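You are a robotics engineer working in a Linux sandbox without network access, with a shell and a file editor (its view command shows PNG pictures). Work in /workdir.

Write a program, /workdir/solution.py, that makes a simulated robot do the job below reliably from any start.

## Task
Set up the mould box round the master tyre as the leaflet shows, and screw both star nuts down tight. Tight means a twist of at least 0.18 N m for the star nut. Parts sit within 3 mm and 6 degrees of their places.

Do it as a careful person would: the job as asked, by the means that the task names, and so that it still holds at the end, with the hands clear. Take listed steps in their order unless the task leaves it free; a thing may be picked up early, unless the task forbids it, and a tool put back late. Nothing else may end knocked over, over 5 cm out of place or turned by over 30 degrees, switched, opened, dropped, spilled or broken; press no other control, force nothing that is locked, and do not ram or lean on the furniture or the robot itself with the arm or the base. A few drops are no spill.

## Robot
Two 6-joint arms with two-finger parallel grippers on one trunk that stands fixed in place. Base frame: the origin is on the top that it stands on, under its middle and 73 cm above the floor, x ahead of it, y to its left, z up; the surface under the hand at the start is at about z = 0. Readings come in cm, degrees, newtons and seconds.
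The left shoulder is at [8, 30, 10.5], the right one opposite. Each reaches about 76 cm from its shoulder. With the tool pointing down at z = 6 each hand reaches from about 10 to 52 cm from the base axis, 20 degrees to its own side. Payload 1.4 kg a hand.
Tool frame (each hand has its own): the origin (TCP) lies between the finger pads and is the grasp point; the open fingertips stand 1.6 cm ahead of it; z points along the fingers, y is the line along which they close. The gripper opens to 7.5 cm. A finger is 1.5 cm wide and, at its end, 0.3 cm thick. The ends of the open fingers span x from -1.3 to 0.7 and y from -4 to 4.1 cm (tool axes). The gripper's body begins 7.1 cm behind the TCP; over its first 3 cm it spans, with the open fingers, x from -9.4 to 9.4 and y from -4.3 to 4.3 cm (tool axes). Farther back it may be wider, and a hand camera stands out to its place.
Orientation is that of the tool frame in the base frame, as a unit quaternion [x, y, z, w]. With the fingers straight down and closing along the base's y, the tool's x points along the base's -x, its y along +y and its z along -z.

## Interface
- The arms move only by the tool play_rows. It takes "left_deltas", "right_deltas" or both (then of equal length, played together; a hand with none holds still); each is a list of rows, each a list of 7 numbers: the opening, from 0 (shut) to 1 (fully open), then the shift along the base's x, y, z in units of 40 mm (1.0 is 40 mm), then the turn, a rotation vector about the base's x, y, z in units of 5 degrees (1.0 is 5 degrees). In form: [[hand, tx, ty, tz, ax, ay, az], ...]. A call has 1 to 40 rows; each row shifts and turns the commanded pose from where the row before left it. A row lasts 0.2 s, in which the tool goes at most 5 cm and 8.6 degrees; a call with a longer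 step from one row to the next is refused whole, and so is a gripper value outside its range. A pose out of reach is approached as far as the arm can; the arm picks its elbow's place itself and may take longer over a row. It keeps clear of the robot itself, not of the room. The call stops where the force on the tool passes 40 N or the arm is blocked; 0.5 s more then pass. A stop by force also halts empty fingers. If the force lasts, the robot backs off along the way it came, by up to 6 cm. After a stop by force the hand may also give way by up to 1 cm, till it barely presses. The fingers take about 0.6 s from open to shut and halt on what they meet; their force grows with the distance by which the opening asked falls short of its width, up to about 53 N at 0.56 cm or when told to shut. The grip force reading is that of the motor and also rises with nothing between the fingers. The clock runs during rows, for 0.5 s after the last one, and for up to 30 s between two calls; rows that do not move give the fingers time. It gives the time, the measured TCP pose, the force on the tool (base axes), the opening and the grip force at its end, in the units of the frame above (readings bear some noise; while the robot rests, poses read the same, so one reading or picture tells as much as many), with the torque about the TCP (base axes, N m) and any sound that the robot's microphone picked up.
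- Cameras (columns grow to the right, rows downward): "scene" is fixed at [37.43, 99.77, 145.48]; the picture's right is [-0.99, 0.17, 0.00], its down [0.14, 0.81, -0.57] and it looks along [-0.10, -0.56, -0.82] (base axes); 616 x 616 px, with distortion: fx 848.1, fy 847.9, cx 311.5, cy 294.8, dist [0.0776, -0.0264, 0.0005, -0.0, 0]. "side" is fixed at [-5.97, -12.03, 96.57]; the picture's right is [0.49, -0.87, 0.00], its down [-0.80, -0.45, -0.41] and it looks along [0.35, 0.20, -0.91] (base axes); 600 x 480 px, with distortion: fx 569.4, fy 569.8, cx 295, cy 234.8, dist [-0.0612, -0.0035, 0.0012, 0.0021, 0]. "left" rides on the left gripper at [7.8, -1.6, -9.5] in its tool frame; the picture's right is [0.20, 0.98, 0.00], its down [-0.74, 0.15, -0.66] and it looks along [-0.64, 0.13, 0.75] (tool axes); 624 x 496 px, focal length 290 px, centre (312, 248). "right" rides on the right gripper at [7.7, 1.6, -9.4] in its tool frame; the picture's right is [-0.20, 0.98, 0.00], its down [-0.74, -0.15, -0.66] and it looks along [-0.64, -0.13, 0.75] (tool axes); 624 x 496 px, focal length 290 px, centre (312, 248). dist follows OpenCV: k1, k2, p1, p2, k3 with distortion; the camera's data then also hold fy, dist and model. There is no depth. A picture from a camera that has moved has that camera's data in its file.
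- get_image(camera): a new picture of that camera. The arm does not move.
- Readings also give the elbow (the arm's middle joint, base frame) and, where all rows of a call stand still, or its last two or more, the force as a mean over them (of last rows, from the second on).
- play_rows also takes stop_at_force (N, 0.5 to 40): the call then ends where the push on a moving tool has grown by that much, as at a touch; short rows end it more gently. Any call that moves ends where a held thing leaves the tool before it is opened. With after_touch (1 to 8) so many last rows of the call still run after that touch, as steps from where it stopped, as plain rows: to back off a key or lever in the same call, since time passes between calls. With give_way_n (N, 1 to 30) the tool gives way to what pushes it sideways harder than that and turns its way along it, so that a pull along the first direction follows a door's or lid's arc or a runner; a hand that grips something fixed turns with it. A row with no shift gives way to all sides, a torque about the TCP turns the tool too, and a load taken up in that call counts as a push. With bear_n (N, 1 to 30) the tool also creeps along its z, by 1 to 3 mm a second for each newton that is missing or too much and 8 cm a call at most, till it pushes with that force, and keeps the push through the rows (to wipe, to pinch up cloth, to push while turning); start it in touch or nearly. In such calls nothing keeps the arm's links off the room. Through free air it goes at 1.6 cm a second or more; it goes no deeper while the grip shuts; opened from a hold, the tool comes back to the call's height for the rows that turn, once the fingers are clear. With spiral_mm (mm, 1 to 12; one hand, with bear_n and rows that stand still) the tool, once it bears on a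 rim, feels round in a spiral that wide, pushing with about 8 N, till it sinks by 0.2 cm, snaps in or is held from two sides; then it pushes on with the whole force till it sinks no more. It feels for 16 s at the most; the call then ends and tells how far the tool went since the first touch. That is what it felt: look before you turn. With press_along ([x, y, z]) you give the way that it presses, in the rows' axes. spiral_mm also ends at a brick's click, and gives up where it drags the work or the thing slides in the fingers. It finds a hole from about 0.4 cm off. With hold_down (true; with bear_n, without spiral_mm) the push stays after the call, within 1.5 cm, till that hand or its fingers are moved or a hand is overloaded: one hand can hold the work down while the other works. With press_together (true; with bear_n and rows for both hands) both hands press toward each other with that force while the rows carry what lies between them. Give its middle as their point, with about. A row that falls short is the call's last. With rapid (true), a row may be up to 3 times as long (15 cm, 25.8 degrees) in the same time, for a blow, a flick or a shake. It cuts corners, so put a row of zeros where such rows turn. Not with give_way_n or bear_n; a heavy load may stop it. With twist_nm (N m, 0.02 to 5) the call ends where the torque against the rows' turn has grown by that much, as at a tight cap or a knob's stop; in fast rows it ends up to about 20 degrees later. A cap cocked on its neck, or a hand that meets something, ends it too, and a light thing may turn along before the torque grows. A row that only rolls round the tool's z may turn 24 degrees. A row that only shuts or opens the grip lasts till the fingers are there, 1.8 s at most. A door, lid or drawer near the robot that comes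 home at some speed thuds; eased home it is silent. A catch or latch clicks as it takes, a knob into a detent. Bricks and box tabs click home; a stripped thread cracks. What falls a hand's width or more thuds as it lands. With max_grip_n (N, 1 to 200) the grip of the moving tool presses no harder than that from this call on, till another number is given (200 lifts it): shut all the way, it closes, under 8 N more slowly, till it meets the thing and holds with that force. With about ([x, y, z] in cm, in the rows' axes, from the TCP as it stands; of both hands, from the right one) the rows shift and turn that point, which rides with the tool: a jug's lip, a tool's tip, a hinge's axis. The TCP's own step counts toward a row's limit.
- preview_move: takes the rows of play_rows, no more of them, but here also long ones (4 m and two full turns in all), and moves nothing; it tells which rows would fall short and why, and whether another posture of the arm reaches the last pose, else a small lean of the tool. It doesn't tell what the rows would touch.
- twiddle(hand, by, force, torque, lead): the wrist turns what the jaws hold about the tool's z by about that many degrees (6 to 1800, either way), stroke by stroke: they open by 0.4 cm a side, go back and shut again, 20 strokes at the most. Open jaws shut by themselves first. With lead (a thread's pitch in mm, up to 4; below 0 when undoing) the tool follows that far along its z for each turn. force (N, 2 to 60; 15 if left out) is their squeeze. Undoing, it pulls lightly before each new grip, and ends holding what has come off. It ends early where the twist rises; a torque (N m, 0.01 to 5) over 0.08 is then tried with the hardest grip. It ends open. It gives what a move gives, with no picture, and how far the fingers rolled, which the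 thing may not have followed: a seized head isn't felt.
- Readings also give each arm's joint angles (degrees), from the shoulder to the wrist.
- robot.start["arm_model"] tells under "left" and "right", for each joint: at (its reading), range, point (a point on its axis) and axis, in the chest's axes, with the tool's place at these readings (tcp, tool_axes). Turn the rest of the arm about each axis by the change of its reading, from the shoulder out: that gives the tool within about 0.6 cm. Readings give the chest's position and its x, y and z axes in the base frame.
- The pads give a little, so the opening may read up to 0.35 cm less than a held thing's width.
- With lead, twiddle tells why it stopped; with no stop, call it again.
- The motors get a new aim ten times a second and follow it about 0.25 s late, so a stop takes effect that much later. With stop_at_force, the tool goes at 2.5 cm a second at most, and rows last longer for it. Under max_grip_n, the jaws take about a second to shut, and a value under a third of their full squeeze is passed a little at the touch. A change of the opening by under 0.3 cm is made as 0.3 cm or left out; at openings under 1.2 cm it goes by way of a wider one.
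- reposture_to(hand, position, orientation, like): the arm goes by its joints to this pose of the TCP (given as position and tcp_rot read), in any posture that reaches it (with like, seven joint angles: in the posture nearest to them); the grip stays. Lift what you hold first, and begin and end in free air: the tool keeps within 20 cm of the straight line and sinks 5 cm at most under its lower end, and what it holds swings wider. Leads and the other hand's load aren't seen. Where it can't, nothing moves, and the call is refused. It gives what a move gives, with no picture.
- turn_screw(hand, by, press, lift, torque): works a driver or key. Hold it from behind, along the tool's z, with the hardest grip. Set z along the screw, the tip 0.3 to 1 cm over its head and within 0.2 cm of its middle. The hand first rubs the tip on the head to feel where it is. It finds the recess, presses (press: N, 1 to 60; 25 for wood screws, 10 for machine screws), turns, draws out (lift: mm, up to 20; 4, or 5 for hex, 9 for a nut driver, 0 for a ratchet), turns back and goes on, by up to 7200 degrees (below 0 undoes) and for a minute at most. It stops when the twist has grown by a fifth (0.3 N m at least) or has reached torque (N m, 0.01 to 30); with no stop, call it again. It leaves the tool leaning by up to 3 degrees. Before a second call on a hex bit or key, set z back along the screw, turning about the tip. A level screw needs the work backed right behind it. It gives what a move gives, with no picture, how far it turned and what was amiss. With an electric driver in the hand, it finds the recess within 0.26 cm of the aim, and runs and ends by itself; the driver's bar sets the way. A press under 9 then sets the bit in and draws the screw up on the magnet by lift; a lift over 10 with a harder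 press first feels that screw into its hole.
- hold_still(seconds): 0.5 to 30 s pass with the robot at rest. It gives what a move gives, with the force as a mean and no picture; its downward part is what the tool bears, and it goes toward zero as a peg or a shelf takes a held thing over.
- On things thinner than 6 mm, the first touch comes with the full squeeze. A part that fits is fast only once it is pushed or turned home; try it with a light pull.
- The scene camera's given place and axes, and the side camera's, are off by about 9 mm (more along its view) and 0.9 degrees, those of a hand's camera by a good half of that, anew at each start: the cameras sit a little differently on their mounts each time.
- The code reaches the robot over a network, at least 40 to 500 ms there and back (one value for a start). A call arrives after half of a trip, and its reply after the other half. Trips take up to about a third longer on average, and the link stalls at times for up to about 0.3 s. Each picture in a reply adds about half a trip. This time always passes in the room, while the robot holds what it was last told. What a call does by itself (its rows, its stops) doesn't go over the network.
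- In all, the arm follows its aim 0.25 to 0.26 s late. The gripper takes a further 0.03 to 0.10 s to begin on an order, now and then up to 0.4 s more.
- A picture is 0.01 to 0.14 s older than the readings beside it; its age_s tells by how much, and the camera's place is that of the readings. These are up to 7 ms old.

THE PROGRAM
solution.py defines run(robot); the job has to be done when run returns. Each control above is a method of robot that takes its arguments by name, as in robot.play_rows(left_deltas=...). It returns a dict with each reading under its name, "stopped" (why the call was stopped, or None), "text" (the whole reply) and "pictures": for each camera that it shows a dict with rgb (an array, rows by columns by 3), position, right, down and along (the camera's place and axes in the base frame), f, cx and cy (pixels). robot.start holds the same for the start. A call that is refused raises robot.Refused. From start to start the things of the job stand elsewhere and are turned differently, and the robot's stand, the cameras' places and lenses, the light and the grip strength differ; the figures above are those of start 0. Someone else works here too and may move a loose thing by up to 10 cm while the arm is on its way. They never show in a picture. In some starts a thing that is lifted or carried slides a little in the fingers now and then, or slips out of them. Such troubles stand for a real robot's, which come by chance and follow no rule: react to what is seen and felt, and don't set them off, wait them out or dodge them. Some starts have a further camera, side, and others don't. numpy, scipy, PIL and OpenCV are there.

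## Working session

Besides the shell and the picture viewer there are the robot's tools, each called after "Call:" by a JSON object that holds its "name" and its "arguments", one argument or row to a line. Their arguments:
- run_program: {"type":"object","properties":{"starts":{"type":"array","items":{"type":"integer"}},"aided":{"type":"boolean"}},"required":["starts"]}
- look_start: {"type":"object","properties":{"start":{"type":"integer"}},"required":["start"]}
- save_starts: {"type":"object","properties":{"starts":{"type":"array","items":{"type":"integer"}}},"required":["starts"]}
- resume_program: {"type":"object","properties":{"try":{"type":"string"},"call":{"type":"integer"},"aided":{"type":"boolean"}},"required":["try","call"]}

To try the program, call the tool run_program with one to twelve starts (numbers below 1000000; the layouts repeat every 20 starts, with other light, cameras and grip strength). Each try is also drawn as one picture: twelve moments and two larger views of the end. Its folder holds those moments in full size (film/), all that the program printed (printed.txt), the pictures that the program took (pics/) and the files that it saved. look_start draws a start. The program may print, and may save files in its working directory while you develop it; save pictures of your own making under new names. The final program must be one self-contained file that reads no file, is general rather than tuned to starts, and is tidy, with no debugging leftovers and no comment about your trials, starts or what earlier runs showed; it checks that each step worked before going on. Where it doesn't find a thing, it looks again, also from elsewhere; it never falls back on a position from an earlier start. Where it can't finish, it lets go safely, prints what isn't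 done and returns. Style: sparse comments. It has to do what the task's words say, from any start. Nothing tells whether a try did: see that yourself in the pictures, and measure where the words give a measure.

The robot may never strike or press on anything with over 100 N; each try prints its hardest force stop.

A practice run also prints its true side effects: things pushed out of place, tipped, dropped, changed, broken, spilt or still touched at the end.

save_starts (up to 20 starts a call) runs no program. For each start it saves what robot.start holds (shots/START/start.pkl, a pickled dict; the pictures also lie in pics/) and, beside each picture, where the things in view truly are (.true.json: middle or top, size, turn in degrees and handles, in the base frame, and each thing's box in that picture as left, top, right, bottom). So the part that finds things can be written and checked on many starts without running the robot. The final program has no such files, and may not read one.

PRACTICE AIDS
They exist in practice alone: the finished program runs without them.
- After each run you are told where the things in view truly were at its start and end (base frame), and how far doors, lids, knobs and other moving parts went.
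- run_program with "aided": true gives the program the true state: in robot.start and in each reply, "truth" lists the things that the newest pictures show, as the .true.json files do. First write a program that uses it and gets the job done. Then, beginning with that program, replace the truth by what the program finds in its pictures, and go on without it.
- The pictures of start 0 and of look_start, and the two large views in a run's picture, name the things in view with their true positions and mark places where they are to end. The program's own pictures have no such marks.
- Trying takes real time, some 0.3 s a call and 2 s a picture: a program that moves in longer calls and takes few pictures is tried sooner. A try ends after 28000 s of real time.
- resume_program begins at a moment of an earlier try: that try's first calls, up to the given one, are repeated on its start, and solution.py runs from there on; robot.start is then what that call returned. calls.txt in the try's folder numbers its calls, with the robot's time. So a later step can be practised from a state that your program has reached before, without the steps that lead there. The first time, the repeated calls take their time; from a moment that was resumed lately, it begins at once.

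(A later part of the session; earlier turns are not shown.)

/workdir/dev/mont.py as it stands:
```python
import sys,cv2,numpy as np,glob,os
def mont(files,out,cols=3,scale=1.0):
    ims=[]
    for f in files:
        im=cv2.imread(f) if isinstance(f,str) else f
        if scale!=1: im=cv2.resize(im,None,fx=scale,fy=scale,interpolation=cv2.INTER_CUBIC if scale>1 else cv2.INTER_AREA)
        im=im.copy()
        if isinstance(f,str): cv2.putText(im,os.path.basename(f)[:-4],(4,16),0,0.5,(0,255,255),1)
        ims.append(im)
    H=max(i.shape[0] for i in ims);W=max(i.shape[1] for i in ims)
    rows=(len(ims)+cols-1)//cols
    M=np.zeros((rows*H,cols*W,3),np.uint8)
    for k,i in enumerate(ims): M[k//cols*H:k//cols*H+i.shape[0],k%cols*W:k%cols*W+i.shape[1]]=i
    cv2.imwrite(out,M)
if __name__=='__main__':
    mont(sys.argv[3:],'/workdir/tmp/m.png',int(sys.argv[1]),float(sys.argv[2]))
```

```bash
cd /workdir; cat src/40_arm.py src/50_plan.py
```

```text
# ---------------------------------------------------------------- an arm

FULL_OPENING = 7.5
EYES = {1: nudge([7.76, -1.626, -9.415, -34.376, -27.923, 74.707]),
        -1: nudge([7.775, 1.615, -9.396, -29.458, -36.265, 96.805])}
PARKED = np.array([-35.0, -20, 105, 78, 90, 0])
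BASE, JOINTS, EYE, PASSING = slice(0, 6), slice(6, 12), slice(12, 18), slice(18, 24)
PASSING_DOUBT = spread(0.07, 0.07, 0.07, 0.16, 0.16, 0.16)


class Arm:
    """Its state holds the errors of base, joints and hand camera, and a passing one of the tool."""

    def __init__(self, robot, name):
        self.robot, self.name, self.side = robot, name, 1 if name == 'left' else -1
        self.state = np.r_[-34.0, -5.0, np.zeros(22)]
        self.doubt = spread(5, 9, 0.7, 0.7, 0.7, 2, 0.7, 0.7, 1, 2, 2, 2, 0.32, 0.33, 0.62, 0.35, 0.35, 0.35, *[0] * 6)
        self.doubt[PASSING, PASSING] = PASSING_DOUBT
        self.opening, self.reading, self.load, self.other = FULL_OPENING, None, None, None
        self.parked, self.mat, self.grip_width = False, None, 0.0
        self.note(robot.start)
        self.aim = self.reading

    def note(self, reply):
        """Takes over the readings of a reply."""
        rot = Rotation.from_quat(reply[self.name + '_tcp_rot']).as_matrix()
        before, self.reading = self.reading, frame(rot, reply[self.name + '_position'])
        self.joints = solve_joints(self.side, self.reading)
        if np.isnan(self.joints).any():
            self.joints = np.delete(reply[self.name + '_joint angles'], 2)
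        self.width, self.torque = reply[self.name + '_gripper_width'], reply[self.name + '_wrist_torque']
        if before is not None:
            far, angle = apart(before, self.reading)
            kept = np.ones(24)
            kept[PASSING] = np.exp(-min(far + angle / 2, 0.15) - far / 12 - angle / 25)
            self.state, self.doubt = self.state * kept, self.doubt * np.outer(kept, kept)
            self.doubt[PASSING, PASSING] += (1 - kept[-1] ** 2) * PASSING_DOUBT

    def tool_at(self, joints, state=None):
        state = self.state if state is None else state
        return nudge(state[BASE]) @ links(self.side, joints + state[JOINTS])[-1] @ nudge(state[PASSING])

    def joints_for(self, tool):
        joints = solve_joints(self.side, inv(self.base) @ tool @ inv(nudge(self.state[PASSING])))
        return joints - self.state[JOINTS]

    def room(self, tool):
        return joint_room(self.joints_for(tool))

    @property
    def tool(self):
        return self.tool_at(self.joints)

    @property
    def base(self):
        return nudge(self.state[BASE])

    @property
    def eye(self):
        return EYES[self.side] @ nudge(self.state[EYE])

    def camera_at(self, state):
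        return self.tool_at(self.joints, state) @ EYES[self.side] @ nudge(state[EYE])

    def body(self, tool=None, width=None):
        """The gripper and what it holds."""
        tool = self.tool if tool is None else tool
        held = [(self.load.shape, tool @ self.load.in_hand)] if self.load else []
        return gripper(self.side, tool, self.width if width is None else width) + held

    def limbs(self, joints=None):
        shoulder, elbow = links(self.side, self.joints if joints is None else joints)[:2]
        return [(UPPER_LINK, self.base @ shoulder), (LOWER_LINK, self.base @ elbow)]

    # Calibration

    def picture(self):
        picture = self.robot.get_image(camera=self.name)['pictures'][self.name]
        return Shot(picture, self.tool @ self.eye, self.body() + self.other.body() + self.other.limbs())

    def absorb(self, slope, fit):
        """Updates the state from a fit whose step depends on it by the slope."""
        gain = self.doubt @ slope.T @ np.linalg.inv(fit.doubt)
        self.state = self.state + gain @ fit.step
        self.doubt = self.doubt + gain @ (fit.left - fit.doubt) @ gain.T

    def find_fingers(self, shot):
        """Calibrates the camera's place on the hand from the fingers' outline."""
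        slope = -np.eye(24)[EYE]
        shot.camera, shot.blockers = self.eye, []
        fit = Fit(make_jaws(self.width), np.eye(4), self.eye, slope @ self.doubt @ slope.T, [shot])
        fit.solve(5000 if self.doubt[EYE, EYE][2, 2] > 0.05 else 0, 8, (12, 9, 6, 4, 3, 2, 1.5))
        if fit.share > 0.7:
            fit.left = np.linalg.inv(0.3 * np.linalg.inv(fit.left) + 0.7 * np.linalg.inv(fit.doubt))
            self.absorb(slope, fit)
        self.renew(shot)
        return fit.share > 0.7

    def renew(self, shot):
        shot.camera, shot.blockers = self.tool @ self.eye, self.body() + self.other.body() + self.other.limbs()

    def find_board(self, shot, things):
        """Calibrates the arm from what the picture shows of the board."""
        slope = np.array([offset(inv(self.camera_at(self.state + 0.01 * e)) @ shot.camera) for e in np.eye(24)]).T / 0.01
        doubt = slope @ self.doubt @ slope.T
        vague = np.sqrt(np.trace(doubt[:3, :3]) + 0.12 * np.trace(doubt[3:, 3:]))
        fit = Fit(BOARD, np.eye(4), shot.camera, doubt, [shot], things)
        if vague > 4:
            fit.solve(30000, 12, (9, 7, 5, 3.5, 2.5, 2, 1.5, 1.5))
        elif vague > 1:
            fit.solve(10000, 4 + vague, (9, 7, 5, 4, 3, 2.5, 2, 1.5))
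        else:
            fit.solve(3000 if vague > 0.5 else 0, 4 + vague, (6, 4, 3, 2.5, 2, 1.5))
        shot.located = fit.strain < 40 and (fit.share > 0.65 and fit.found > 120 if vague > 1 else fit.found > 40)
        if shot.located:
            fit.left = np.linalg.inv(0.4 * np.linalg.inv(fit.left) + 0.6 * np.linalg.inv(fit.doubt))
            camera = inv(fit.pose) @ shot.camera
            self.absorb(slope, fit)
            gain = self.doubt @ slope.T @ np.linalg.inv(slope @ self.doubt @ slope.T)
            for _ in range(2):
                self.state += gain @ offset(inv(camera) @ self.camera_at(self.state))
            self.renew(shot)
            colour = shot.mat_colour([(BOARD, STILL), *things])
            self.mat = self.mat if colour is None else colour
        shot.mat = self.mat
        shot.fit, shot.vague = fit, vague
        return shot.located

    # Motion

    def play(self, poses, **options):
        """Takes the aim of the tool's reading through the poses; tells why it was stopped, if it was."""
        rows, self.parked = [], False
        for pose in poses:
            spin = Rotation.from_matrix(pose[:3, :3] @ self.aim[:3, :3].T).as_rotvec(degrees=True)
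            step = (pose - self.aim)[:3, 3]
            count = int(max(np.linalg.norm(step) / 4.5, np.linalg.norm(spin) / 8.3)) + 1
            rows += [np.r_[self.opening / FULL_OPENING, step / 4 / count, spin / 5 / count].tolist()] * count
            self.aim = pose
        for first in range(0, len(rows), 40):
            reply = self.robot.play_rows(**{self.name + '_deltas': rows[first:first + 40]}, **options)
            self.note(reply)
            self.other.note(reply)
            if reply['stopped']:
                self.aim = self.reading
            if self.load and self.width < 0.5 * self.grip_width:
                part, self.load = self.load, None
                part.pose = self.tool @ part.in_hand
                part.lose()
                raise Trouble(f'the {part.kind.name} left the fingers')
            if reply['stopped']:
                return reply['stopped']
        return None

    def follow(self, poses):
        stopped = self.play(poses)
        if stopped:
            raise Trouble(stopped)

    def reading_for(self, tool):
        joints = self.joints_for(tool)
        if joint_room(joints) < -1:
            raise Trouble('a pose is out of reach')
        return links(self.side, joints)[-1]

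    @property
    def aimed(self):
        return self.tool_at(solve_joints(self.side, self.aim))

    def slide(self, tool, pace=1.0, free=True):
        """Moves in a straight line by pace cm a row. In free air this also makes up for the arm's lag."""
        self.aim = self.reading if free else self.aim
        start = self.aimed
        far, angle = apart(start, tool)
        count = max(1, int(np.ceil(max(far / pace, angle / min(6, 4 * pace)))))
        self.follow([self.reading_for(blend(start, tool, (i + 1) / count)) for i in range(count)])

    def steer(self, tool, point, step, gain=0.65):
        """Shifts the aim by a step and takes up part of the error of a point in the tool across that step."""
        miss = carry(tool, point) - carry(self.tool, point)
        miss -= unit(step) * (miss @ unit(step))
        spin = nudge(np.r_[0, 0, 0, 0.75 * gain * offset(tool @ inv(self.tool))[3:]])
        self.follow([self.reading_for(shift(*(step + gain * miss)) @ about(carry(self.aimed, point), spin) @ self.aimed)])

    def close_in(self, tool, point=(0, 0, 0), up=UP, within=0.07, stride=0.2):
        """Comes down on a pose in free air, in steps that each correct the last one."""
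        self.aim = self.reading
        for _ in range(12):
            miss = carry(self.tool, point) - carry(tool, point)
            height = miss @ up
            true = np.linalg.norm(miss - height * up) < within and apart(self.tool, tool)[1] < 6 * within
            if true and abs(height) < 0.12 or (self.tool - self.aimed)[:3, 3] @ up > 0.55:
                break
            self.steer(tool, point, -up * (np.clip(0.8 * height, -stride, stride) + 1e-4))

    def sweep(self, corners):
        """The joint angles on straight lines through the corners, about 2.5 cm apart."""
        path = []
        for a, b in zip(corners, corners[1:]):
            far, angle = apart(links(self.side, a)[-1], links(self.side, b)[-1])
            count = int(max(abs(b - a).max() / 5, far / 2.5, angle / 6)) + 1
            path += [a + (b - a) * (i + 1) / count for i in range(count)]
        return path

    def raised(self, joints, height):
        return np.clip(self.joints_for(shift(z=height) @ self.tool_at(joints)), JOINT_LOW + 1, JOINT_HIGH - 1)

    def route(self, goal, things):
        """A path of joint angles that keeps clear of the things."""
        def clearance(tool):
            return gap(self.body(tool), things, 2.0)

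        ends = [(tool, clearance(tool)) for tool in (self.tool, self.tool_at(goal))]

        def is_clear(joints, margin):
            tool = self.tool_at(joints)
            return clearance(tool) > min(margin, *(free - 0.25 + 0.05 * apart(tool, end)[0] for end, free in ends))

        for margin, detour in itertools.product((1.9, 0.7), ([], [np.r_[(self.joints[0] + goal[0]) / 2, PARKED[1:]]])):
            for heights in sorted(itertools.product((0, 3, 6, 10, 15), repeat=2), key=sum):
                first, last = ([self.raised(end, h)] if h else [] for end, h in zip((self.joints, goal), heights))
                if not np.isnan(first + last).any():
                    path = self.sweep([self.joints, *first, *detour, *last, goal])
                    between = [(a + b) / 2 for a, b in zip([self.joints, *path], path)]
                    if all(is_clear(joints, margin) for joints in path + between):
                        return path
        raise Trouble('no free way for the arm')

    def travel(self, goal, things):
        """Goes to a pose, or to joint angles, round the things."""
        goal = self.joints_for(goal) if goal.ndim == 2 else goal
        if joint_room(goal) < 0:
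            raise Trouble('a pose is out of reach')
        self.aim = self.reading
        self.follow([links(self.side, joints)[-1] for joints in self.route(goal, things)])
        if apart(self.tool, self.tool_at(goal))[0] > 2.5:
            raise Trouble('the arm did not get there')

    def set_opening(self, width, **options):
        self.opening = float(np.clip(width, 0, FULL_OPENING))
        self.play([self.aim], **options)


# ---------------------------------------------------------------- choosing arm, grasp and stopovers

Move = collections.namedtuple('Move', 'arm grasp start seat end')
LEAST_GAPE, STOPOVER_COST = 0.7, 6.0


def way_out(tool):
    """The most upward direction in which the fingers slide off what lies between them."""
    return unit(UP - tool[:3, 1] * tool[2, 1])


def elbow_room(arm, tool):
    return gap([(PALMS[arm.side], tool)], [arm.limbs(arm.joints_for(tool))[0], (MOUNTS, arm.base)], 2.0)


def finger_room(arm, tool, width, things):
    return min(gap(gripper(arm.side, shift(*height * way_out(tool)) @ tool, width), things, 1.0) for height in (0, 1.2, 3))


class Planner:
    """Finds the cheapest chain of moves that brings a part to a seat.

    Costs are first guessed for all grasps at once, then checked for those that the best chain uses.
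    """

    def __init__(self, arms, part, things):
        self.arms, self.part, self.grasps = arms, part, list(part.kind.grasps)
        self.things = [(shape, shift(z=-0.3) if shape is GROUND else pose) for shape, pose in things]
        self.holder = next((arm for arm in arms if arm.load is part), None)
        if self.holder:
            self.grasps.append(Grasp(inv(part.in_hand), self.holder.grip_width + 0.05, 0))
        self.costs, self.checked = {}, set()

    def guess(self, seat):
        tools = seat.variants[:, None] @ np.array([grasp.pose for grasp in self.grasps])
        lean, slant = np.degrees(np.arccos(np.clip(-tools[..., 2, 2], -1, 1))), abs(tools[..., 2, 1])
        cost = (lean / 30) ** 2 + 8 * slant ** 2 + [grasp.cost / 2 for grasp in self.grasps]
        cost[seat.resting:] += 1
        widths = np.broadcast_to([grasp.width + LEAST_GAPE for grasp in self.grasps], cost.shape)
        costs = np.full((len(tools), len(self.arms), len(self.grasps)), np.inf)
        usable = np.nonzero((lean < 66) & (slant < 0.6))
        tools, cost, widths = tools[usable], cost[usable], widths[usable]
        fingers = np.hstack([carry_all(tools, FINGERS[s].corners) + (s * widths / 2)[:, None, None] * tools[:, None, :3, 1]
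                             for s in (1, -1)])
        cost[(fingers[..., 2] - ground_under(fingers)).min(1, initial=1) < -0.12] = np.inf
        for i, arm in enumerate(self.arms):
            room = np.minimum(arm.room(tools), arm.room(shift(z=max((2.5, *seat.gates)) + 1.8) @ tools))
            palm = carry_all(tools, PALMS[arm.side].corners)
            free = (room > 2.5) & ((palm[..., 2] - ground_under(palm)).min(1, initial=1) > 0.4)
            failed = sum(4 * np.exp(-np.square((tools - tool) * (3, 3, 3, 0.5)).sum((1, 2)))
                         for who, tool in self.part.failures if who is arm)
            costs[usable[0], i, usable[1]] = np.where(free, cost + failed + 6 / np.maximum(room, 1), np.inf)
        return costs

    def check(self, arm, grasp, pose):
        tool = pose @ grasp.pose
        room = finger_room(arm, tool, grasp.width + LEAST_GAPE, self.things)
        if room < 0.04 or elbow_room(arm, tool) < 0.5:
            return np.inf
        if gap(gripper(arm.side, tool, grasp.width + 0.5), [(self.part.shape, pose)], 0.1) < 0.03:
            return np.inf
        return 0.3 / room - 0.3

    def best_chain(self, seats, put, take):
        """The cost and the legs (seat, arm, grasp), taking and putting in turn, from seats[0] to seats[1]."""
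        holding, lying = [put[1]], []
        for _ in range(3 if len(seats) > 2 else 0):
            lying.append((take[2:] + holding[-1]).min((1, 2)) + STOPOVER_COST)
            holding.append(np.minimum(put[1], (put[2:] + lying[-1][:, None, None]).min(0)))
        legs, here, total = [], 0, (take[0] + holding[-1]).min()
        while here != 1 and total < np.inf:
            onward = holding.pop()
            arm, grasp = np.unravel_index((take[here] + onward).argmin(), onward.shape)
            legs.append((here, arm, grasp))
            here = 1 if onward[arm, grasp] == put[1, arm, grasp] else 2 + (put[2:, arm, grasp] + lying.pop()).argmin()
            legs.append((here, arm, grasp))
        return total, legs

    def search(self, seats, limit):
        costs = [self.costs[seat] if seat in self.costs else self.costs.setdefault(seat, self.guess(seat)) for seat in seats]
        put = np.array([cost.min(0) for cost in costs])
        take = np.array([cost[:seat.resting].min(0) for seat, cost in zip(seats, costs)])
        if self.holder:
            take[0], take[:, :, -1] = np.inf, np.inf
            take[0, self.arms.index(self.holder), -1] = 0
        for _ in range(4000):
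            total, legs = self.best_chain(seats, put, take)
            if total >= limit:
                break
            poses = []
            for leg, (i, arm, grasp) in enumerate(legs):
                seat, cost = seats[i], costs[i][:, arm, grasp]
                variant = cost[:len(cost) if leg % 2 else seat.resting].argmin()
                poses.append(seat.variants[variant])
                if (seat, variant, arm, grasp) not in self.checked and (leg or not self.holder):
                    self.checked.add((seat, variant, arm, grasp))
                    extra = self.check(self.arms[arm], self.grasps[grasp], poses[-1])
                    cost[variant] += extra
                    put[i, arm, grasp] = cost.min()
                    take[i, arm, grasp] = max(take[i, arm, grasp], cost[:seat.resting].min())
                    if extra > 0.02:
                        break
            else:
                return Move(self.arms[legs[0][1]], self.grasps[legs[0][2]], poses[0], seats[legs[1][0]], poses[1])
        return None

    def first_move(self, goal, stopovers=list):
        seats = [Seat(self.part.kind, self.part.pose), goal]
        move = self.search(seats, 1.5 * STOPOVER_COST) or self.search(seats + stopovers(), 80)
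        if move is None:
            raise Trouble(f'no way to move the {self.part.kind.name}')
        return move
```

```bash
cd /workdir; cat src/60_bench.py; cat dev/lib.py dev/trace_.py dev/v.py
```

```text
# ---------------------------------------------------------------- the bench and what lies on it

LOOKOUTS = [(-10, -22), (9, -24), (-10, 20), (9, 24), (-8, -38), (12, -38), (-12, 0), (8, 0), (-8, 38), (12, 38),
            (19, -28), (19, 28), (-18, -14), (-18, 14), (2, -46), (2, 46)]
SLOTS = {kind: [shift(x, y, MAT_TOP) @ turn('z', 90) for x in RACK_SLOTS]
         for kind, y in ((LONGS.name, LONG_RACK_Y), (SHORTS.name, SHORT_RACK_Y))}
UPRIGHT = shift(z=WALL_HEIGHT / 2)


class Bench:
    """Knows where things are, and moves the arms to look at them."""

    def __init__(self, robot):
        self.robot, self.arms = robot, [Arm(robot, 'left'), Arm(robot, 'right')]
        self.arms[0].other, self.arms[1].other = self.arms[::-1]
        self.parts = [Part(kind) for kind in (TYRES, BARS, NUTS, NUTS)]
        self.parts += [Part(kind, slot @ UPRIGHT) for kind in (LONGS, SHORTS) for slot in SLOTS[kind.name]]
        self.leaflet = [(LEAFLET, shift(16.2, y)) for y in (-7, 7)]

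    def lying(self, but=None):
        return [(part.shape, part.pose) for part in self.parts
                if part.pose is not None and part.in_hand is None and part is not but]

    def around(self, but=None):
        return [(BOARD, STILL), *self.lying(but)]

    def obstacles(self, but=None):
        return [*self.around(but), (GROUND, STILL), (SUPPLIES, STILL), *self.leaflet]

    def go(self, arm, goal):
        if not arm.other.parked and goal is not PARKED:
            self.park(arm.other)
        arm.travel(goal, self.obstacles() + arm.other.body() + arm.other.limbs() + [(MOUNTS, arm.base)])

    def park(self, arm):
        self.go(arm, PARKED)
        arm.parked = True

    def look(self, arm):
        shot = arm.picture()
        arm.find_board(shot, self.lying())
        return shot

    def observe(self, point, distance, earlier=(), arms=None):
        """Takes a picture of a point, from another side than the earlier pictures."""
        views = list(itertools.product(range(0, 360, 15), (-15, 0, 15, 30, 45)))
        tools = np.array([shift(*point) @ pointing(yaw, lean) @ shift(z=-distance) for yaw, lean in views])
        options = []
        for arm in arms or self.arms:
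            room, eyes = arm.room(tools), (tools @ arm.eye)[:, :3, 3]
            cost = (np.array(views)[:, 1] / 25) ** 2 + 12 / np.maximum(room, 1) + arm.parked
            cost += np.square(arm.joints_for(tools) - arm.joints).sum(1) / 120 ** 2
            cost += sum(5 * np.exp(-np.square(eyes - shot.camera[:3, 3]).sum(1) / 80) for shot in earlier)
            options += [(cost[i], arm, tools[i]) for i in np.flatnonzero(room > 4)]
        for _, arm, tool in sorted(options, key=lambda option: option[0]):
            if gap(arm.body(tool, FULL_OPENING), self.obstacles(), 2.0) > 1.9 and elbow_room(arm, tool) > 1.9:
                arm.opening = 0.0 if arm.load else FULL_OPENING
                self.go(arm, tool)
                return self.look(arm)
        return None

    def calibrate(self):
        """Finds the cameras' places on the hands and the board's place before each arm."""
        for arm in self.arms:
            arm.find_fingers(Shot(self.robot.start['pictures'][arm.name], arm.eye, []))
            arm.slide(shift(-3, 0, 3) @ arm.tool, 2)
        first, shots = self.arms[0], []
        for arm, (y, yaw) in itertools.product(self.arms * 2, ((12, -15), (6, -40), (18, -30), (2, -10))):
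            self.go(arm, arm.base @ shift(25, y * arm.side, 18) @ pointing(yaw * arm.side, 5))
            if self.look(arm).located:
                first = arm
                break
        else:
            raise Trouble('the board was not found')
        first.other.state[BASE] = first.state[BASE]
        first.other.doubt[BASE, BASE] = spread(1, 1, 0.7, 0.7, 0.7, 2)
        for arm in (first, first.other):
            seen = []
            while sum(shot.located for shot in seen) < 3:
                shot = self.observe((-2, 3 * arm.side, PLATE_TOP), 14, seen, [arm])
                if shot is None or len(seen) > 8:
                    raise Trouble(f'the {arm.name} arm could not be calibrated')
                seen.append(shot)
            arm.find_fingers(arm.picture())
            shots += [shot for shot in seen if shot.located]
        return shots

    def find_leaflet(self, shots):
        fits = [Fit(LEAFLET, shift(16.6, y), shift(16.6, y), spread(0.5, 1, 0.05, 0.05, 0.3, 1.5), shots, self.around())
                .solve(0, reaches=(12, 8, 5, 3, 2)) for y in range(-8, 9, 2)]
        best = max(fits, key=lambda fit: fit.found)
        if best.share > 0.6:
            self.leaflet = [(LEAFLET, best.pose)]

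    def blobs(self, shot, kind):
        scenery = [*self.leaflet, (SUPPLIES, STILL), *((MOUNTS, arm.base) for arm in self.arms)]
        return [] if shot is None or shot.mat is None else find_blobs(shot, kind, scenery, self.lying())

    def identify(self, part, blob):
        """Has a closer look at a blob and takes it for the part if the part's shape fits."""
        close = self.blobs(self.observe(blob.where, 5 + part.shape.radius, [blob.shot]), part.kind)
        close = [other for other in close if np.linalg.norm(other.where - blob.where) < 2 + 0.7 * part.shape.radius]
        if close:
            nearest = min(close, key=lambda other: np.linalg.norm(other.where - blob.where))
            fit = fit_blobs(part.kind, [blob, nearest], self.around())
            if fit.share > 0.5 and fit.found > 35:
                part.pose = fit.pose

    def search(self, wanted, lookouts, rounds=1):
        """Looks from one place after another until the wanted parts are found; gives the pictures."""
        shots = []
        for _ in range(rounds):
            tried = []
            for x, y in lookouts:
                if all(part.pose is not None for part in wanted):
                    return shots
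                shot = self.observe((x, y, MAT_TOP), 16, shots)
                shots += [shot] if shot else []
                for part in self.parts:
                    for blob in self.blobs(shot, part.kind) if part.pose is None else []:
                        if part.pose is None and all(kind is not part.kind or np.linalg.norm(where - blob.where) > 2
                                                     for kind, where in tried):
                            tried.append((part.kind, blob.where))
                            self.identify(part, blob)
        return shots

    def survey(self):
        shots = self.calibrate() + self.search(self.parts, LOOKOUTS[:10])
        self.find_leaflet([shot for shot in shots if shot.located])

    def find(self, part):
        near = np.zeros(2) if part.last_seen is None else part.last_seen[:2]
        self.search([part], sorted([near, *LOOKOUTS], key=lambda spot: np.linalg.norm(spot - near)), 2)
        if part.pose is None:
            raise Trouble(f'the {part.kind.name} was not found')

    def locate(self, part, shot):
        """Brings a lying part's pose up to date; tells whether it is still about there."""
        guesses = levelled(part.kind, part.pose), part.pose
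        doubts = (0.3, 0.3, 0.08, 0.3, 0.3, 12 / part.shape.radius), (0.4, 0.4, 0.3, 5, 5, 15 / part.shape.radius)
        if apart(*guesses)[1] > 8:
            guesses, doubts = (part.pose, part.pose), ((0.2, 0.2, 0.15, 2, 2, 3), doubts[1])
        fit = refit(part.shape, guesses, shift(*part.pose[:3, 3]), doubts, [shot], self.around(part))
        if fit.share > 0.4 and fit.found > 25:
            part.pose = fit.pose
        return part.pose is fit.pose

    def check_hold(self, arm):
        """Looks how the held part sits in the fingers."""
        part, shot = arm.load, self.look(arm)
        shot.blockers = gripper(arm.side, arm.tool, arm.width)
        doubts = (0.05, 0.03, 0.05, 0.4, 0.3, 0.4), (0.4, 0.05, 0.4, 1.5, 7, 1.5)
        fit = refit(part.shape, [arm.tool @ part.in_hand] * 2, arm.tool, doubts, [shot], self.around())
        if fit.share > 0.4:
            part.in_hand = inv(arm.tool) @ fit.pose

    def stopovers(self, part):
        """Places where the part can be put down to be taken again."""
        kind, radius = part.kind, part.shape.radius
        if kind.name in SLOTS:
            on_end = shift(z=part.shape.corners[:, 0].max()) @ ON_END
            poses = [slot @ on_end for slots in SLOTS.values() for slot in slots] + [slot @ UPRIGHT for slot in SLOTS[kind.name]]
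            return [Seat(kind, pose, (RACK_TOP - MAT_TOP,)) for pose in poses if gap([(part.shape, pose)], self.lying(part)) > 1]
        ways = {TYRES.name: [STILL], BARS.name: [turn('z', angle) for angle in range(0, 180, 45)]}.get(
            kind.name, [turn('z', angle) for angle in (0, 20, 40)] + [turn('z', angle) @ ON_END for angle in range(0, 360, 30)])
        seats, spots = [], []
        for x, y in sorted(itertools.product(range(-12, 13, 2), range(-34, 35, 2)), key=lambda spot: np.hypot(spot[0] + 4, spot[1])):
            if len(spots) < 12 and all(np.hypot(x - a, y - b) > 5 for a, b in spots):
                poses = [shift(x, y, MAT_TOP - carry(way, part.shape.corners)[:, 2].min()) @ way for way in ways]
                free = (pose for pose in poses[:4] if gap([(part.shape, pose)], self.around(part), 2.7) > (2.6 if radius < 3 else 1))
                poses = poses if kind is NUTS and next(free, None) is not None else list(free) * (kind is not NUTS)
                spots += [(x, y)] if poses else []
                seats += [Seat(kind, pose, tilts=(20, -20) if radius < 3 else ()) for pose in poses]
        return seats


import glob,sys,os,pickle
_src=''.join(open(f).read() for f in sorted(glob.glob('/workdir/src/*.py')))
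_name=f'/workdir/tmp/_all_{os.getpid()%7}.py'
open(_name,'w').write(_src)
exec(compile(_src,_name,'exec'))
np.set_printoptions(precision=2,suppress=True,linewidth=200)
sys.path.insert(0,'/workdir/dev')
from mont import mont
def overlay(shot,items,k=2,crop=None,gamma=True):
    a=shot.rgb[:,:,::-1].astype(float)
    if gamma: a=np.clip((a/np.median(a[:248]))**0.8*125,0,255)
    im=cv2.resize(a.astype(np.uint8),None,fx=k,fy=k,interpolation=cv2.INTER_CUBIC)
    for n,(shape,pose) in enumerate(items):
        e=shot.edges(shape,pose,[x for i,x in enumerate(items) if i!=n and x[0] is not GROUND])
        if not len(e): continue
        for p,kd in zip((shot.project(carry(pose,e[:,:3]))+0.5)*k-0.5,e[:,9]):
            cv2.circle(im,(int(round(p[0])),int(round(p[1]))),0 if k<3 else 1,[(0,255,255),(0,0,255),(255,255,255)][int(kd)],-1)
    if crop is not None:
        c=np.clip(shot.project(np.array(crop[0],float)),crop[1],shot.size-crop[1]).astype(int)
        im=im[(c[1]-crop[1])*k:(c[1]+crop[1])*k,(c[0]-crop[1])*k:(c[0]+crop[1])*k]
    return im
import lib
from lib import *
import time,traceback,functools
T0=time.time()
class Rec:
    def __init__(s,r): s.r=r;s.start=r.start;s.Refused=r.Refused;s.n=0;s.t=0;s.log=[];s.truth=r.start.get('truth')
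    def __getattr__(s,k):
        f=getattr(s.r,k)
        def g(**a):
            r=f(**a);s.n+=1;s.truth=r.get('truth',s.truth);s.t=r.get('time_s',s.t)
            s.log.append((k,a,{x:y for x,y in r.items() if x not in('pictures','truth')}))
            x=' | '.join(l for l in r['text'].split('\n') if not l.startswith(('left','right','chest','time_s','truth')))
            if k!='get_image' and x.strip(): print('   >>',s.n,x[:300])
            return r
        return g
G=dict(shots=[],depth=0,fits=[])
def f2(v): return '('+' '.join('%.2f'%x for x in v)+')'
def ps(p): 
    if p is None: return 'None'
    return f2(p[:3,3])+' yaw%.0f tilt%.1f'%(np.degrees(np.arctan2(p[1,0],p[0,0])),np.degrees(np.arccos(np.clip(p[2,2],-1,1))))
def true(name,near):
    tr=G['rec'].truth
    if not tr: return ''
    if 'c' not in G:
        b=[t for t in tr if 'project board' in t['name']]
        if not b: return ''
        G['c']=np.array(b[0]['centre'])*(1,1,0)
    t=[t for t in tr if name.split()[0] in t['name']]
    if not t: return 'TRUE?'
    t=min(t,key=lambda t:np.linalg.norm(np.array(t['centre'])-G['c']-near))
    return 'TRUE '+f2(np.array(t['centre'])-G['c']-((0,0,1.25*np.cos(np.radians(t['tilt']))) if name=='bar' else 0))+' yaw%.0f tilt%d'%(t['yaw'],t['tilt'])
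def say(*a): print('%4d %4.0fs'%(G['rec'].n,G['rec'].t),' '*G['depth'],*a)
def wrap(owner,name,before=None,after=None):
    f=getattr(owner,name)
    def g(*a,**k):
        if before: say(name,before(*a,**k));G['depth']+=1
        t=time.time()
        try: r=f(*a,**k)
        finally:
            if before: G['depth']-=1
        if after:
            x=after(r,*a,**k)
            if x is not None: say(name+':',x,'[%.1fs]'%(time.time()-t) if time.time()-t>4 else '')
        return r
    setattr(owner,name,g)
def fs(f): return 'sh%.2f n%d'%(f.share,f.found)
def on_look(sh,job,a):
    f=sh.fit
    G['shots'].append(dict(pic=dict(rgb=cv2.imencode('.jpg',sh.rgb,[1,97])[1],f=sh.focal,cx=312,cy=248),camera=sh.camera,tool=a.tool,width=a.width,side=a.side,mat=sh.mat,leaflet=job.leaflet[0][1],n=G['rec'].n,
        parts=[(p.kind.name,p.pose if p.in_hand is None else a.tool@p.in_hand) for p in job.parts if p.pose is not None],truth=G['rec'].truth));sh.no=len(G['shots'])-1
    if not sh.located or sh.vague>.6 or f.strain>20: return '#%d %s %s v%.2f %s st%.0f'%(sh.no,a.name,sh.located,sh.vague,fs(f),f.strain)
def restate(job,a=None):
    G['shots'][-1]['parts']=[(p.kind.name,p.pose if p.in_hand is None else a.tool@p.in_hand) for p in job.parts if p.pose is not None]
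_refit=lib.refit
def refit2(shape,guesses,pivot,doubts,shots,things):
    old=Fit.solve;got=[]
    def solve(s,*a,**k): got.append(old(s,*a,**k));return got[-1]
    Fit.solve=solve
    try: r=_refit(shape,guesses,pivot,doubts,shots,things)
    finally: Fit.solve=old
    G['last']='#%s %s %s'%(','.join(str(s.no) for s in shots),'/'.join(fs(f) for f in got),'LOOSE' if r is not got[0] else '')+f2(r.step);G['fit']=r
    if len(shots)>1: say('  ',[k.name for k in(TYRES,LONGS,SHORTS,BARS,NUTS) if k.shape is shape][0],G['last'].split('(')[0],ps(r.pose),true([k.name for k in(TYRES,LONGS,SHORTS,BARS,NUTS) if k.shape is shape][0],r.pose[:3,3]))
    return r
lib.refit=refit2
wrap(Bench,'look',None,on_look)
wrap(Bench,'calibrate',lambda j:'')
wrap(Bench,'find_leaflet',None,lambda r,j,s:ps(j.leaflet[0][1])+' n=%d '%len(j.leaflet)+true('leaflet',np.zeros(3)))
wrap(Bench,'find',lambda j,p:p.kind.name)
wrap(lib,'fit_blobs',None,lambda f,k,b,t:'%s #%d,%d %s %s %s'%(k.name,b[0].shot.no,b[-1].shot.no,fs(f),ps(f.pose),true(k.name,f.pose[:3,3])))
wrap(Bench,'identify',None,lambda r,j,p,b:None if p.pose is not None else 'REJECT %s #%d %s'%(p.kind.name,b.shot.no,f2(b.where)))
wrap(Bench,'locate',None,lambda r,j,p,s:(restate(j),'%s %s %s %s'%(r,G['last'],ps(p.pose),true(p.kind.name,p.pose[:3,3])))[1])
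wrap(Bench,'check_hold',None,lambda r,j,a:(restate(j,a),'%s %s %s'%(G['last'],ps(a.tool@a.load.in_hand),true(a.load.kind.name,a.tool[:3,3])))[1])
wrap(Planner,'first_move',None,lambda m,pl,*a:'%s %s w%.1f lean%.0f/%.0f -> %s checks%d'%(pl.part.kind.name,m.arm.name,m.grasp.width,*[np.degrees(np.arccos(np.clip(-(p@m.grasp.pose)[2,2],-1,1)))*np.sign(-(p@m.grasp.pose)[2,0]) for p in(m.start,m.end)],ps(m.end),len(pl.checked)))
wrap(Job,'take',lambda j,p,m:p.kind.name)
wrap(Job,'place',lambda j,m:m.arm.load.kind.name)
wrap(Job,'push',None,lambda h,j,a,pose,d,g:None if h<d else 'stop at %.2f (want %.2f) err %s'%(h,d,f2(offset(inv(pose)@a.tool@a.load.in_hand))))
wrap(Job,'inspect',lambda j:'')
wrap(Job,'straighten',lambda j,s:ps(s.pose))
wrap(Job,'plan_strokes',None,lambda r,j,s:'%s lean%.0f %d..%d'%(r[0].name,np.degrees(np.arccos(np.clip(-r[1].pose[2,2],-1,1))),r[2][0],r[2][-1]))
wrap(Job,'screw',lambda j,s,*t:ps(s.pose)+str(t))
wrap(Job,'measure_nut',None,lambda r,j,a,s:(restate(j),'#%d %.2f %.0f %s'%(len(G['shots'])-1,*r,true('nut',s.pose[:3,3])))[1])
def traced(robot,body=None):
    sys.stdout=open('log.txt','w',buffering=1)
    G['rec']=Rec(robot)
    try: (body or lib.run)(G['rec'])
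    except Exception: traceback.print_exc(file=sys.stdout)
    finally:
        say('END real %.0fs'%(time.time()-T0))
        pickle.dump(dict(shots=G['shots'],log=G['rec'].log,c=G.get('c')),open('log.pkl','wb'))
from lib import *
KIND={k.name:k for k in(TYRES,LONGS,SHORTS,BARS,NUTS)}
def load(run=None):
    run=sorted(glob.glob('/workdir/runs/*'))[-1] if run is None else sorted(glob.glob(f'/workdir/runs/{run}*'))[0]
    return pickle.load(open(run+'/log.pkl','rb'))
def mk(e):
    s=Shot(dict(e['pic'],rgb=cv2.imdecode(e['pic']['rgb'],1)),e['camera'],gripper(e['side'],e['tool'],e['width']));s.mat=e['mat'];s.located=True;return s
def items(e): return [(BOARD,np.eye(4)),(LEAFLET,e['leaflet'])]+[(KIND[k].shape,p) for k,p in e['parts']]
if __name__=='__main__':
    D=load(sys.argv[1] if sys.argv[1]!='-' else None);n=len(sys.argv)-2
    mont([overlay(mk(D['shots'][int(i)]),items(D['shots'][int(i)]),2)[:680] for i in sys.argv[2:]],'/workdir/tmp/m.png',1 if n==1 else 2 if n<5 else 3,1 if n==1 else 0.62 if n<5 else .45)
```

```bash
cd /workdir; cat src/70_job.py
```

```text
# ---------------------------------------------------------------- the job

GRIP, HARD_GRIP = 30, 50
NUT_SEAT, PILOT = GROOVE_FLOOR + WALL_HEIGHT + BAR_THICK + 0.8, 0.7
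PITCH, TWIST, LEAST_TWIST = 0.1, 0.3, 0.22
RETRIES = [(0, 0), (0, 0), (0.14, 0), (-0.14, 0), (0, 0.13), (0, -0.13)]


class Job(Bench):

    def __init__(self, robot):
        super().__init__(robot)
        wall, groove = shift(z=GROOVE_FLOOR) @ UPRIGHT, PLATE_TOP - GROOVE_FLOOR
        self.stages = [
            [Seat(TYRES, shift(z=COLLAR_TOP + 0.85), (PIN_TOP - COLLAR_TOP,))],
            [Seat(LONGS, shift(x) @ wall @ turn('z', 90), (groove,)) for x in (GROOVE_X, -GROOVE_X)],
            [Seat(SHORTS, shift(y=y) @ wall, (WALL_HEIGHT, groove)) for y in (GROOVE_Y, -GROOVE_Y)],
            [Seat(BARS, wall @ UPRIGHT @ turn('z', 90), (STUD_TOP - GROOVE_FLOOR - WALL_HEIGHT,))],
            [Seat(NUTS, shift(0, y, STUD_TOP + 0.8 - PILOT), (PILOT,), (0, 20, 40)) for y in (STUD_Y, -STUD_Y)]]
        self.seats = sum(self.stages, [])
        self.inspected, self.leaning, self.tight = set(), [], set()

    # Taking and placing

    def gape(self, arm, tool, width, choices):
        """The widest opening round a part that leaves the fingers about as much room as the narrowest."""
        things = [thing for thing in self.around() if gap([thing], [(FINGERS[1], tool)], 0.1) > 0 or thing[0] is BOARD]
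        rooms = [finger_room(arm, tool, width + gape, things) for gape in choices]
        return width + max(gape for gape, room in zip(choices, rooms) if room >= min(0.45, rooms[0] - 0.05))

    def reach_round(self, arm, part, grasp):
        """Brings the open fingers round a lying part; tells whether it still lay as planned."""
        planned = part.pose
        tool = planned @ grasp.pose
        arm.opening = min(self.gape(arm, tool, grasp.width, (LEAST_GAPE, 1.1, 1.5, 2.0)), FULL_OPENING)
        for height in (4.2, 2.2):
            above = shift(*height * way_out(tool)) @ tool
            self.go(arm, above) if height > 4 else arm.slide(above)
            if not self.locate(part, self.look(arm)):
                part.lose()
                raise Trouble(f'the {part.kind.name} is not where it was')
            tool = part.pose @ grasp.pose
            if apart(planned, part.pose)[0] > 0.7 or apart(planned, part.pose)[1] > 10:
                return False
        arm.close_in(shift(*1.5 * way_out(tool)) @ tool, up=way_out(tool), within=0.15, stride=0.5)
        arm.close_in(tool, up=way_out(tool), within=0.1, stride=0.45)
        return True

    def withdraw(self, arm, opening):
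        arm.slide(arm.tool, free=False)
        arm.set_opening(opening)
        arm.slide(shift(*3.5 * way_out(arm.tool)) @ arm.tool, 0.6, free=False)

    def take(self, part, move):
        arm, grasp, part.pose = move.arm, move.grasp, move.start
        part.failures.append((arm, part.pose @ grasp.pose))
        if not self.reach_round(arm, part, grasp):
            part.failures.pop()
            return
        opening = arm.opening
        arm.set_opening(0, max_grip_n=GRIP)
        if abs(arm.width + 0.05 - grasp.width) > 0.35:
            self.withdraw(arm, opening)
            part.lose()
            raise Trouble(f'the fingers missed the {part.kind.name}')
        part.in_hand = nudge(offset(inv(arm.tool) @ part.pose @ grasp.pose) * (1, 0, 1, 0, 1, 0)) @ inv(grasp.pose)
        arm.load, arm.grip_width = part, arm.width
        part.failures.pop()
        arm.slide(shift(z=3.3) @ arm.tool, 0.6, free=False)
        self.check_hold(arm)

    def push(self, arm, pose, depth, gain):
        """Lowers the held part toward a pose until it is that high above it, or blocked; gives its height."""
        part = arm.load
        tool, foot = pose @ inv(part.in_hand), carry(inv(pose @ inv(part.in_hand)), self.foot(part, pose))
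        for _ in range(40):
            height = (arm.tool - tool)[2, 3]
            if height < depth or (arm.tool - arm.aimed)[2, 3] > 0.55:
                break
            arm.steer(tool, foot, -UP * np.clip(0.5 * (height - depth), 0.18, 0.4), gain)
        return height

    @staticmethod
    def foot(part, pose):
        return np.r_[pose[:2, 3], carry(pose, part.shape.corners)[:, 2].min()]

    def enter(self, arm, pose, gate):
        """Leads the held part into a guide; tells whether it went in."""
        part = arm.load
        for ahead, aside in RETRIES:
            self.check_hold(arm)
            sight = unit((arm.tool @ arm.eye)[:3, 2] * (1, 1, 0))
            aim = shift(*ahead * sight + aside * np.cross(UP, sight)) @ pose
            tool = aim @ inv(part.in_hand)
            arm.close_in(shift(z=gate + 0.3) @ tool, carry(inv(tool), self.foot(part, aim)))
            if self.push(arm, aim, gate - 0.35, 0.6) < gate - 0.3:
                return True
            arm.slide(shift(z=gate + 0.9) @ tool, 0.4, free=False)
        return False

    def place(self, move):
        arm, seat, pose, part = move.arm, move.seat, move.end, move.arm.load
        part.failures.append((arm, pose @ inv(part.in_hand)))
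        top = max((0, *seat.gates))
        self.go(arm, shift(z=top + 1.8) @ pose @ inv(part.in_hand))
        self.check_hold(arm)
        if apart(move.grasp.pose, inv(part.in_hand))[0] > 0.3 or apart(move.grasp.pose, inv(part.in_hand))[1] > 4:
            part.failures.pop()
            return
        arm.slide(shift(z=top + 0.9) @ pose @ inv(part.in_hand), 0.5)
        for gate in seat.gates:
            if self.push(arm, pose, gate + 0.9, 0.6) > gate + 1.1 or not self.enter(arm, pose, gate):
                break
        if self.push(arm, pose, -0.3, 0.4) > 0.3:
            arm.slide(shift(z=top + 1.5) @ pose @ inv(part.in_hand), 0.4, free=False)
            raise Trouble(f'the {part.kind.name} does not go into its place')
        self.let_go(arm)
        part.failures = []
        if seat in self.seats:
            seat.part, part.pose = part, pose
            self.inspected.clear()
        else:
            part.pose = levelled(part.kind, part.pose)

    def let_go(self, arm):
        part = arm.load
        opening = self.gape(arm, arm.tool, arm.grip_width + 0.05, (LEAST_GAPE, 1.1, 1.5))
        part.pose, part.in_hand, arm.load = arm.tool @ part.in_hand, None, None
        self.withdraw(arm, opening)

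    def fill(self, seat):
        """Makes the next move toward filling a seat."""
        spare = [part for part in self.parts if part.kind is seat.kind and all(part is not other.part for other in self.seats)]
        part = min(spare, key=lambda part: (part.in_hand is None, part.pose is None, len(part.failures)))
        if part.pose is None:
            self.find(part)
        move = Planner(self.arms, part, self.obstacles(part)).first_move(seat, lambda: self.stopovers(part))
        self.take(part, move) if part.in_hand is None else self.place(move)

    # Checking

    def inspect(self):
        """Looks from two sides whether the parts placed so far sit well."""
        shots = []
        while sum(shot.located for shot in shots) < 2:
            shot = self.observe((0, 0, GROOVE_FLOOR + WALL_HEIGHT), 10, shots)
            if shot is None or len(shots) > 5:
                raise Trouble('the box could not be inspected')
            shots.append(shot)
        shots = [shot for shot in shots if shot.located]
        self.leaning = []
        for seat in [seat for seat in self.seats if seat.part]:
            part, spin = seat.part, 15 if seat.kind is NUTS else 0.4
            guess = part.pose if seat.kind is NUTS else seat.pose
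            doubts = (0.07, 0.07, 0.07, 0.4, 0.4, spin), (0.3, 0.3, 0.4, 5, 5, 2 + spin)
            fit = refit(part.shape, [guess] * 2, shift(*self.foot(part, guess)), doubts, shots, self.around(part))
            far, angle = seat.miss(fit.pose)
            self.inspected.add(seat)
            if seat.kind is NUTS:
                far, angle = np.linalg.norm((fit.pose - seat.pose)[:2, 3]), 0
            if fit.share < 0.35 or far > 0.45 or angle > 9 or seat.kind is not NUTS and fit.pose[2, 3] > guess[2, 3] + 0.25:
                seat.part = None
                self.tight.clear()
                part.pose = fit.pose
                if fit.share < 0.35:
                    part.lose()
            else:
                part.pose = fit.pose
                if seat.kind.name in SLOTS and angle > 2.5:
                    self.leaning.append(seat)

    def straighten(self, seat):
        """Sets a leaning wall upright by closing the fingers round its top."""
        part = seat.part
        self.leaning.remove(seat)
        self.inspected.clear()
        part.pose = seat.pose
        move = Planner(self.arms, part, self.obstacles(part)).first_move(seat)
        arm, tool = move.arm, move.start @ move.grasp.pose
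        arm.opening = opening = self.gape(arm, tool, move.grasp.width, (1.4, 1.8))
        self.go(arm, shift(z=2.5) @ tool)
        self.look(arm)
        arm.close_in(shift(z=1.7) @ tool, within=0.15, stride=0.5)
        arm.close_in(tool, within=0.07, stride=0.45)
        arm.set_opening(move.grasp.width + 0.1)
        self.withdraw(arm, opening)

    # Screwing

    def plan_strokes(self, seat):
        """The arm, the grasp and the falling angles of the longest stroke round a nut."""
        angles, things, options = np.arange(360, -361, -5), self.obstacles(seat.part), []
        for arm, lean in itertools.product(self.arms, (0, 10, 20)):
            grasp = pinches([(0, 0.3, 0)], [lean], 2.42, turn('z', 90))[0]
            tools = np.array([shift(*seat.pose[:2, 3], NUT_SEAT) @ turn('z', angle) @ grasp.pose for angle in angles])
            usable = np.minimum(arm.room(tools), arm.room(shift(z=3) @ tools)) > 4
            for i in np.flatnonzero(usable[:72]):
                usable[i] = usable[i + 72] = (gap([(PALMS[arm.side], tools[i])], things, 1.5) > 1
                                              and elbow_room(arm, tools[i]) > 1)
            runs = [angles[list(run)] for fine, run in itertools.groupby(range(len(angles)), usable.__getitem__) if fine]
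            options += [(min(np.ptp(run), 200) - 3 * lean + arm.room(tools)[np.isin(angles, run)].mean(), arm, grasp, run)
                        for run in runs if np.ptp(run) >= 90]
        if not options:
            raise Trouble('no arm can turn the nut')
        return max(options, key=lambda option: option[0])[1:]

    def measure_nut(self, arm, seat):
        """Updates the height and the angle of a nut on its stud; gives how far it is above the bar."""
        part = seat.part
        for _ in range(2):
            fit = Fit(NUT, part.pose, part.pose, spread(0.04, 0.04, 0.12, 0.3, 0.3, 15), [self.look(arm)], self.around(part))
            if fit.solve(400).share > 0.4:
                angle = np.degrees(np.arctan2(fit.pose[1, 0], fit.pose[0, 0]))
                part.pose = shift(*seat.pose[:2, 3], fit.pose[2, 3]) @ turn('z', angle)
                return fit.pose[2, 3] - NUT_SEAT, angle
        self.inspected.clear()
        raise Trouble('the nut on the stud was not seen')

    def twist(self, arm):
        """The torque against screwing in, as a mean of some readings."""
        readings = []
        for _ in range(4):
            arm.play([arm.aim])
            readings.append(arm.torque[2])
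        return np.mean(readings)

    def screw(self, seat, tighten):
        """Turns a nut stroke by stroke, till it is close above the bar or till it is tight."""
        arm, grasp, angles = self.plan_strokes(seat)
        part, opening = seat.part, grasp.width + 1.8

        def tool_at(angle, rise=0.0):
            return shift(*part.pose[:3, 3] + rise * UP) @ turn('z', angle) @ grasp.pose

        def roll(first, last, step, rise=0.0):
            return [arm.reading_for(tool_at(angle, rise)) for angle in np.linspace(first, last, int(abs(last - first) / step) + 2)]

        arm.opening, here = opening, angles[0] - 30
        self.go(arm, tool_at(here, 2.5))
        self.measure_nut(arm, seat)
        arm.close_in(tool_at(here), within=0.2, stride=0.6)
        for _ in range(36):
            height, angle = self.measure_nut(arm, seat)
            if height < 0.13 and not tighten:
                break
            first = angles[0] - (angles[0] - angle) % 60
            arm.follow(roll(here, first, 8))
            arm.close_in(tool_at(first), within=0.1)
            arm.set_opening(0, max_grip_n=HARD_GRIP if height < 0.25 else GRIP)
            if not 2.1 < arm.width < 2.8:
                self.inspected.clear()
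                raise Trouble('the fingers missed the nut')
            last = max(angles[-1], first - 200)
            stopped = arm.play(roll(first, last, 8 if height > 0.2 else 3, -0.1), twist_nm=TWIST)
            here = first + (offset(inv(tool_at((first + last) / 2)) @ arm.tool)[3:] @ grasp.pose[2, :3] + (last - first) / 2)
            part.pose = shift(z=PITCH * (here - first) / 360) @ part.pose @ turn('z', here - first)
            print('stroke', round(height, 2), first, last, here, stopped, arm.torque, self.twist(arm) if stopped else '')
            arm.slide(arm.tool, free=False)
            arm.set_opening(opening)
            if stopped and height < 0.2:
                self.tight.add(seat)
                break
        else:
            raise Trouble('the nut does not come down')
        self.withdraw(arm, opening)

    # The order of work

    def next_step(self):
        """The next thing to do, or None when all is done."""
        if self.leaning:
            return lambda: self.straighten(self.leaning[0])
        placed = {seat for seat in self.seats if seat.part}
        holding = any(arm.load for arm in self.arms)
        for stage in self.stages:
            empty = [seat for seat in stage if not seat.part]
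            if empty:
                if len(empty) == len(stage) and placed - self.inspected and not holding:
                    return self.inspect
                return lambda: self.fill(empty[0])
        nuts = self.stages[-1]
        if len(self.tight) < 2:
            return lambda: (self.screw(nuts[0], False), self.screw(nuts[1], True), self.screw(nuts[0], True), self.screw(nuts[1], True))
        return self.inspect if placed - self.inspected else None

    def work(self):
        self.survey()
        troubles = 0
        for _ in range(120):
            step = self.next_step()
            if step is None:
                break
            try:
                step()
            except (Trouble, self.robot.Refused) as trouble:
                print('Trouble:', trouble)
                troubles += 1
                if troubles > 14:
                    break
        for arm in self.arms:
            self.park(arm)


def run(robot):
    Job(robot).work()
```

```bash
cd /workdir; cat runs/020*/log.txt | cut -c1-220 | head -80; cd dev; python v.py 020 0 1 5 6 7 8
```

```text
   0    0s  calibrate 
   5    8s   look: #0 left False v10.52 sh0.33 n191 st5 
   7   12s   look: #1 left True v10.51 sh0.98 n684 st2 
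  17   36s   look: #5 right False v2.57 sh0.09 n227 st1 
  19   40s   look: #6 right False v2.83 sh0.35 n354 st4 
  21   44s   look: #7 right False v2.83 sh0.02 n151 st2 
  23   53s   look: #8 right False v2.56 sh0.59 n429 st3 
  25   56s   look: #9 right True v2.58 sh0.98 n662 st1 
  44  102s  identify: REJECT nut #16 (-8.51 -30.38 1.60) [6.1s]
  51  118s  identify: REJECT nut #19 (-7.43 13.31 1.60) 
  55  127s  identify: REJECT nut #21 (-2.79 -13.23 1.60) 
  59  136s  find_leaflet: (17.21 -1.02 0.26) yaw2 tilt0.4 n=1 TRUE? 
  59  136s  find tyre
  67  152s   identify: REJECT tyre #27 (-9.93 14.57 1.60) 
  69  154s   identify: REJECT nut #27 (-9.93 14.57 1.60) 
Trouble: no free way for the arm
  74  170s  find tyre
Trouble: no free way for the arm
  82  183s  find tyre
  91  204s   identify: REJECT nut #38 (-7.35 13.26 1.60) 
Trouble: no free way for the arm
  96  220s  find tyre
Trouble: no free way for the arm
 104  232s  find tyre
 113  254s   identify: REJECT nut #48 (-7.33 13.24 1.60) 
Trouble: no free way for the arm
 118  269s  find tyre
   >> 125 the right forearm leant on something, up to 5 N
Trouble: no free way for the arm
 126  282s  find tyre
 135  304s   identify: REJECT nut #58 (-7.32 13.23 1.60) 
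Trouble: no free way for the arm
 140  319s  find tyre
Trouble: no free way for the arm
 148  332s  find tyre
 157  353s   identify: REJECT nut #68 (-7.28 13.19 1.60) 
Trouble: no free way for the arm
 162  369s  find tyre
Trouble: no free way for the arm
 170  381s  find tyre
 179  403s   identify: REJECT nut #78 (-7.26 13.18 1.60) 
Trouble: no free way for the arm
 184  418s  find tyre
   >> 191 the right forearm leant on something, up to 4 N
Trouble: no free way for the arm
 192  431s  find tyre
 201  452s   identify: REJECT nut #88 (-7.29 13.20 1.60) 
Trouble: no free way for the arm
 206  468s  find tyre
Trouble: no free way for the arm
 214  481s  find tyre
 223  502s   identify: REJECT nut #98 (-7.28 13.20 1.60) 
Trouble: no free way for the arm
 230  526s  END real 334s
```

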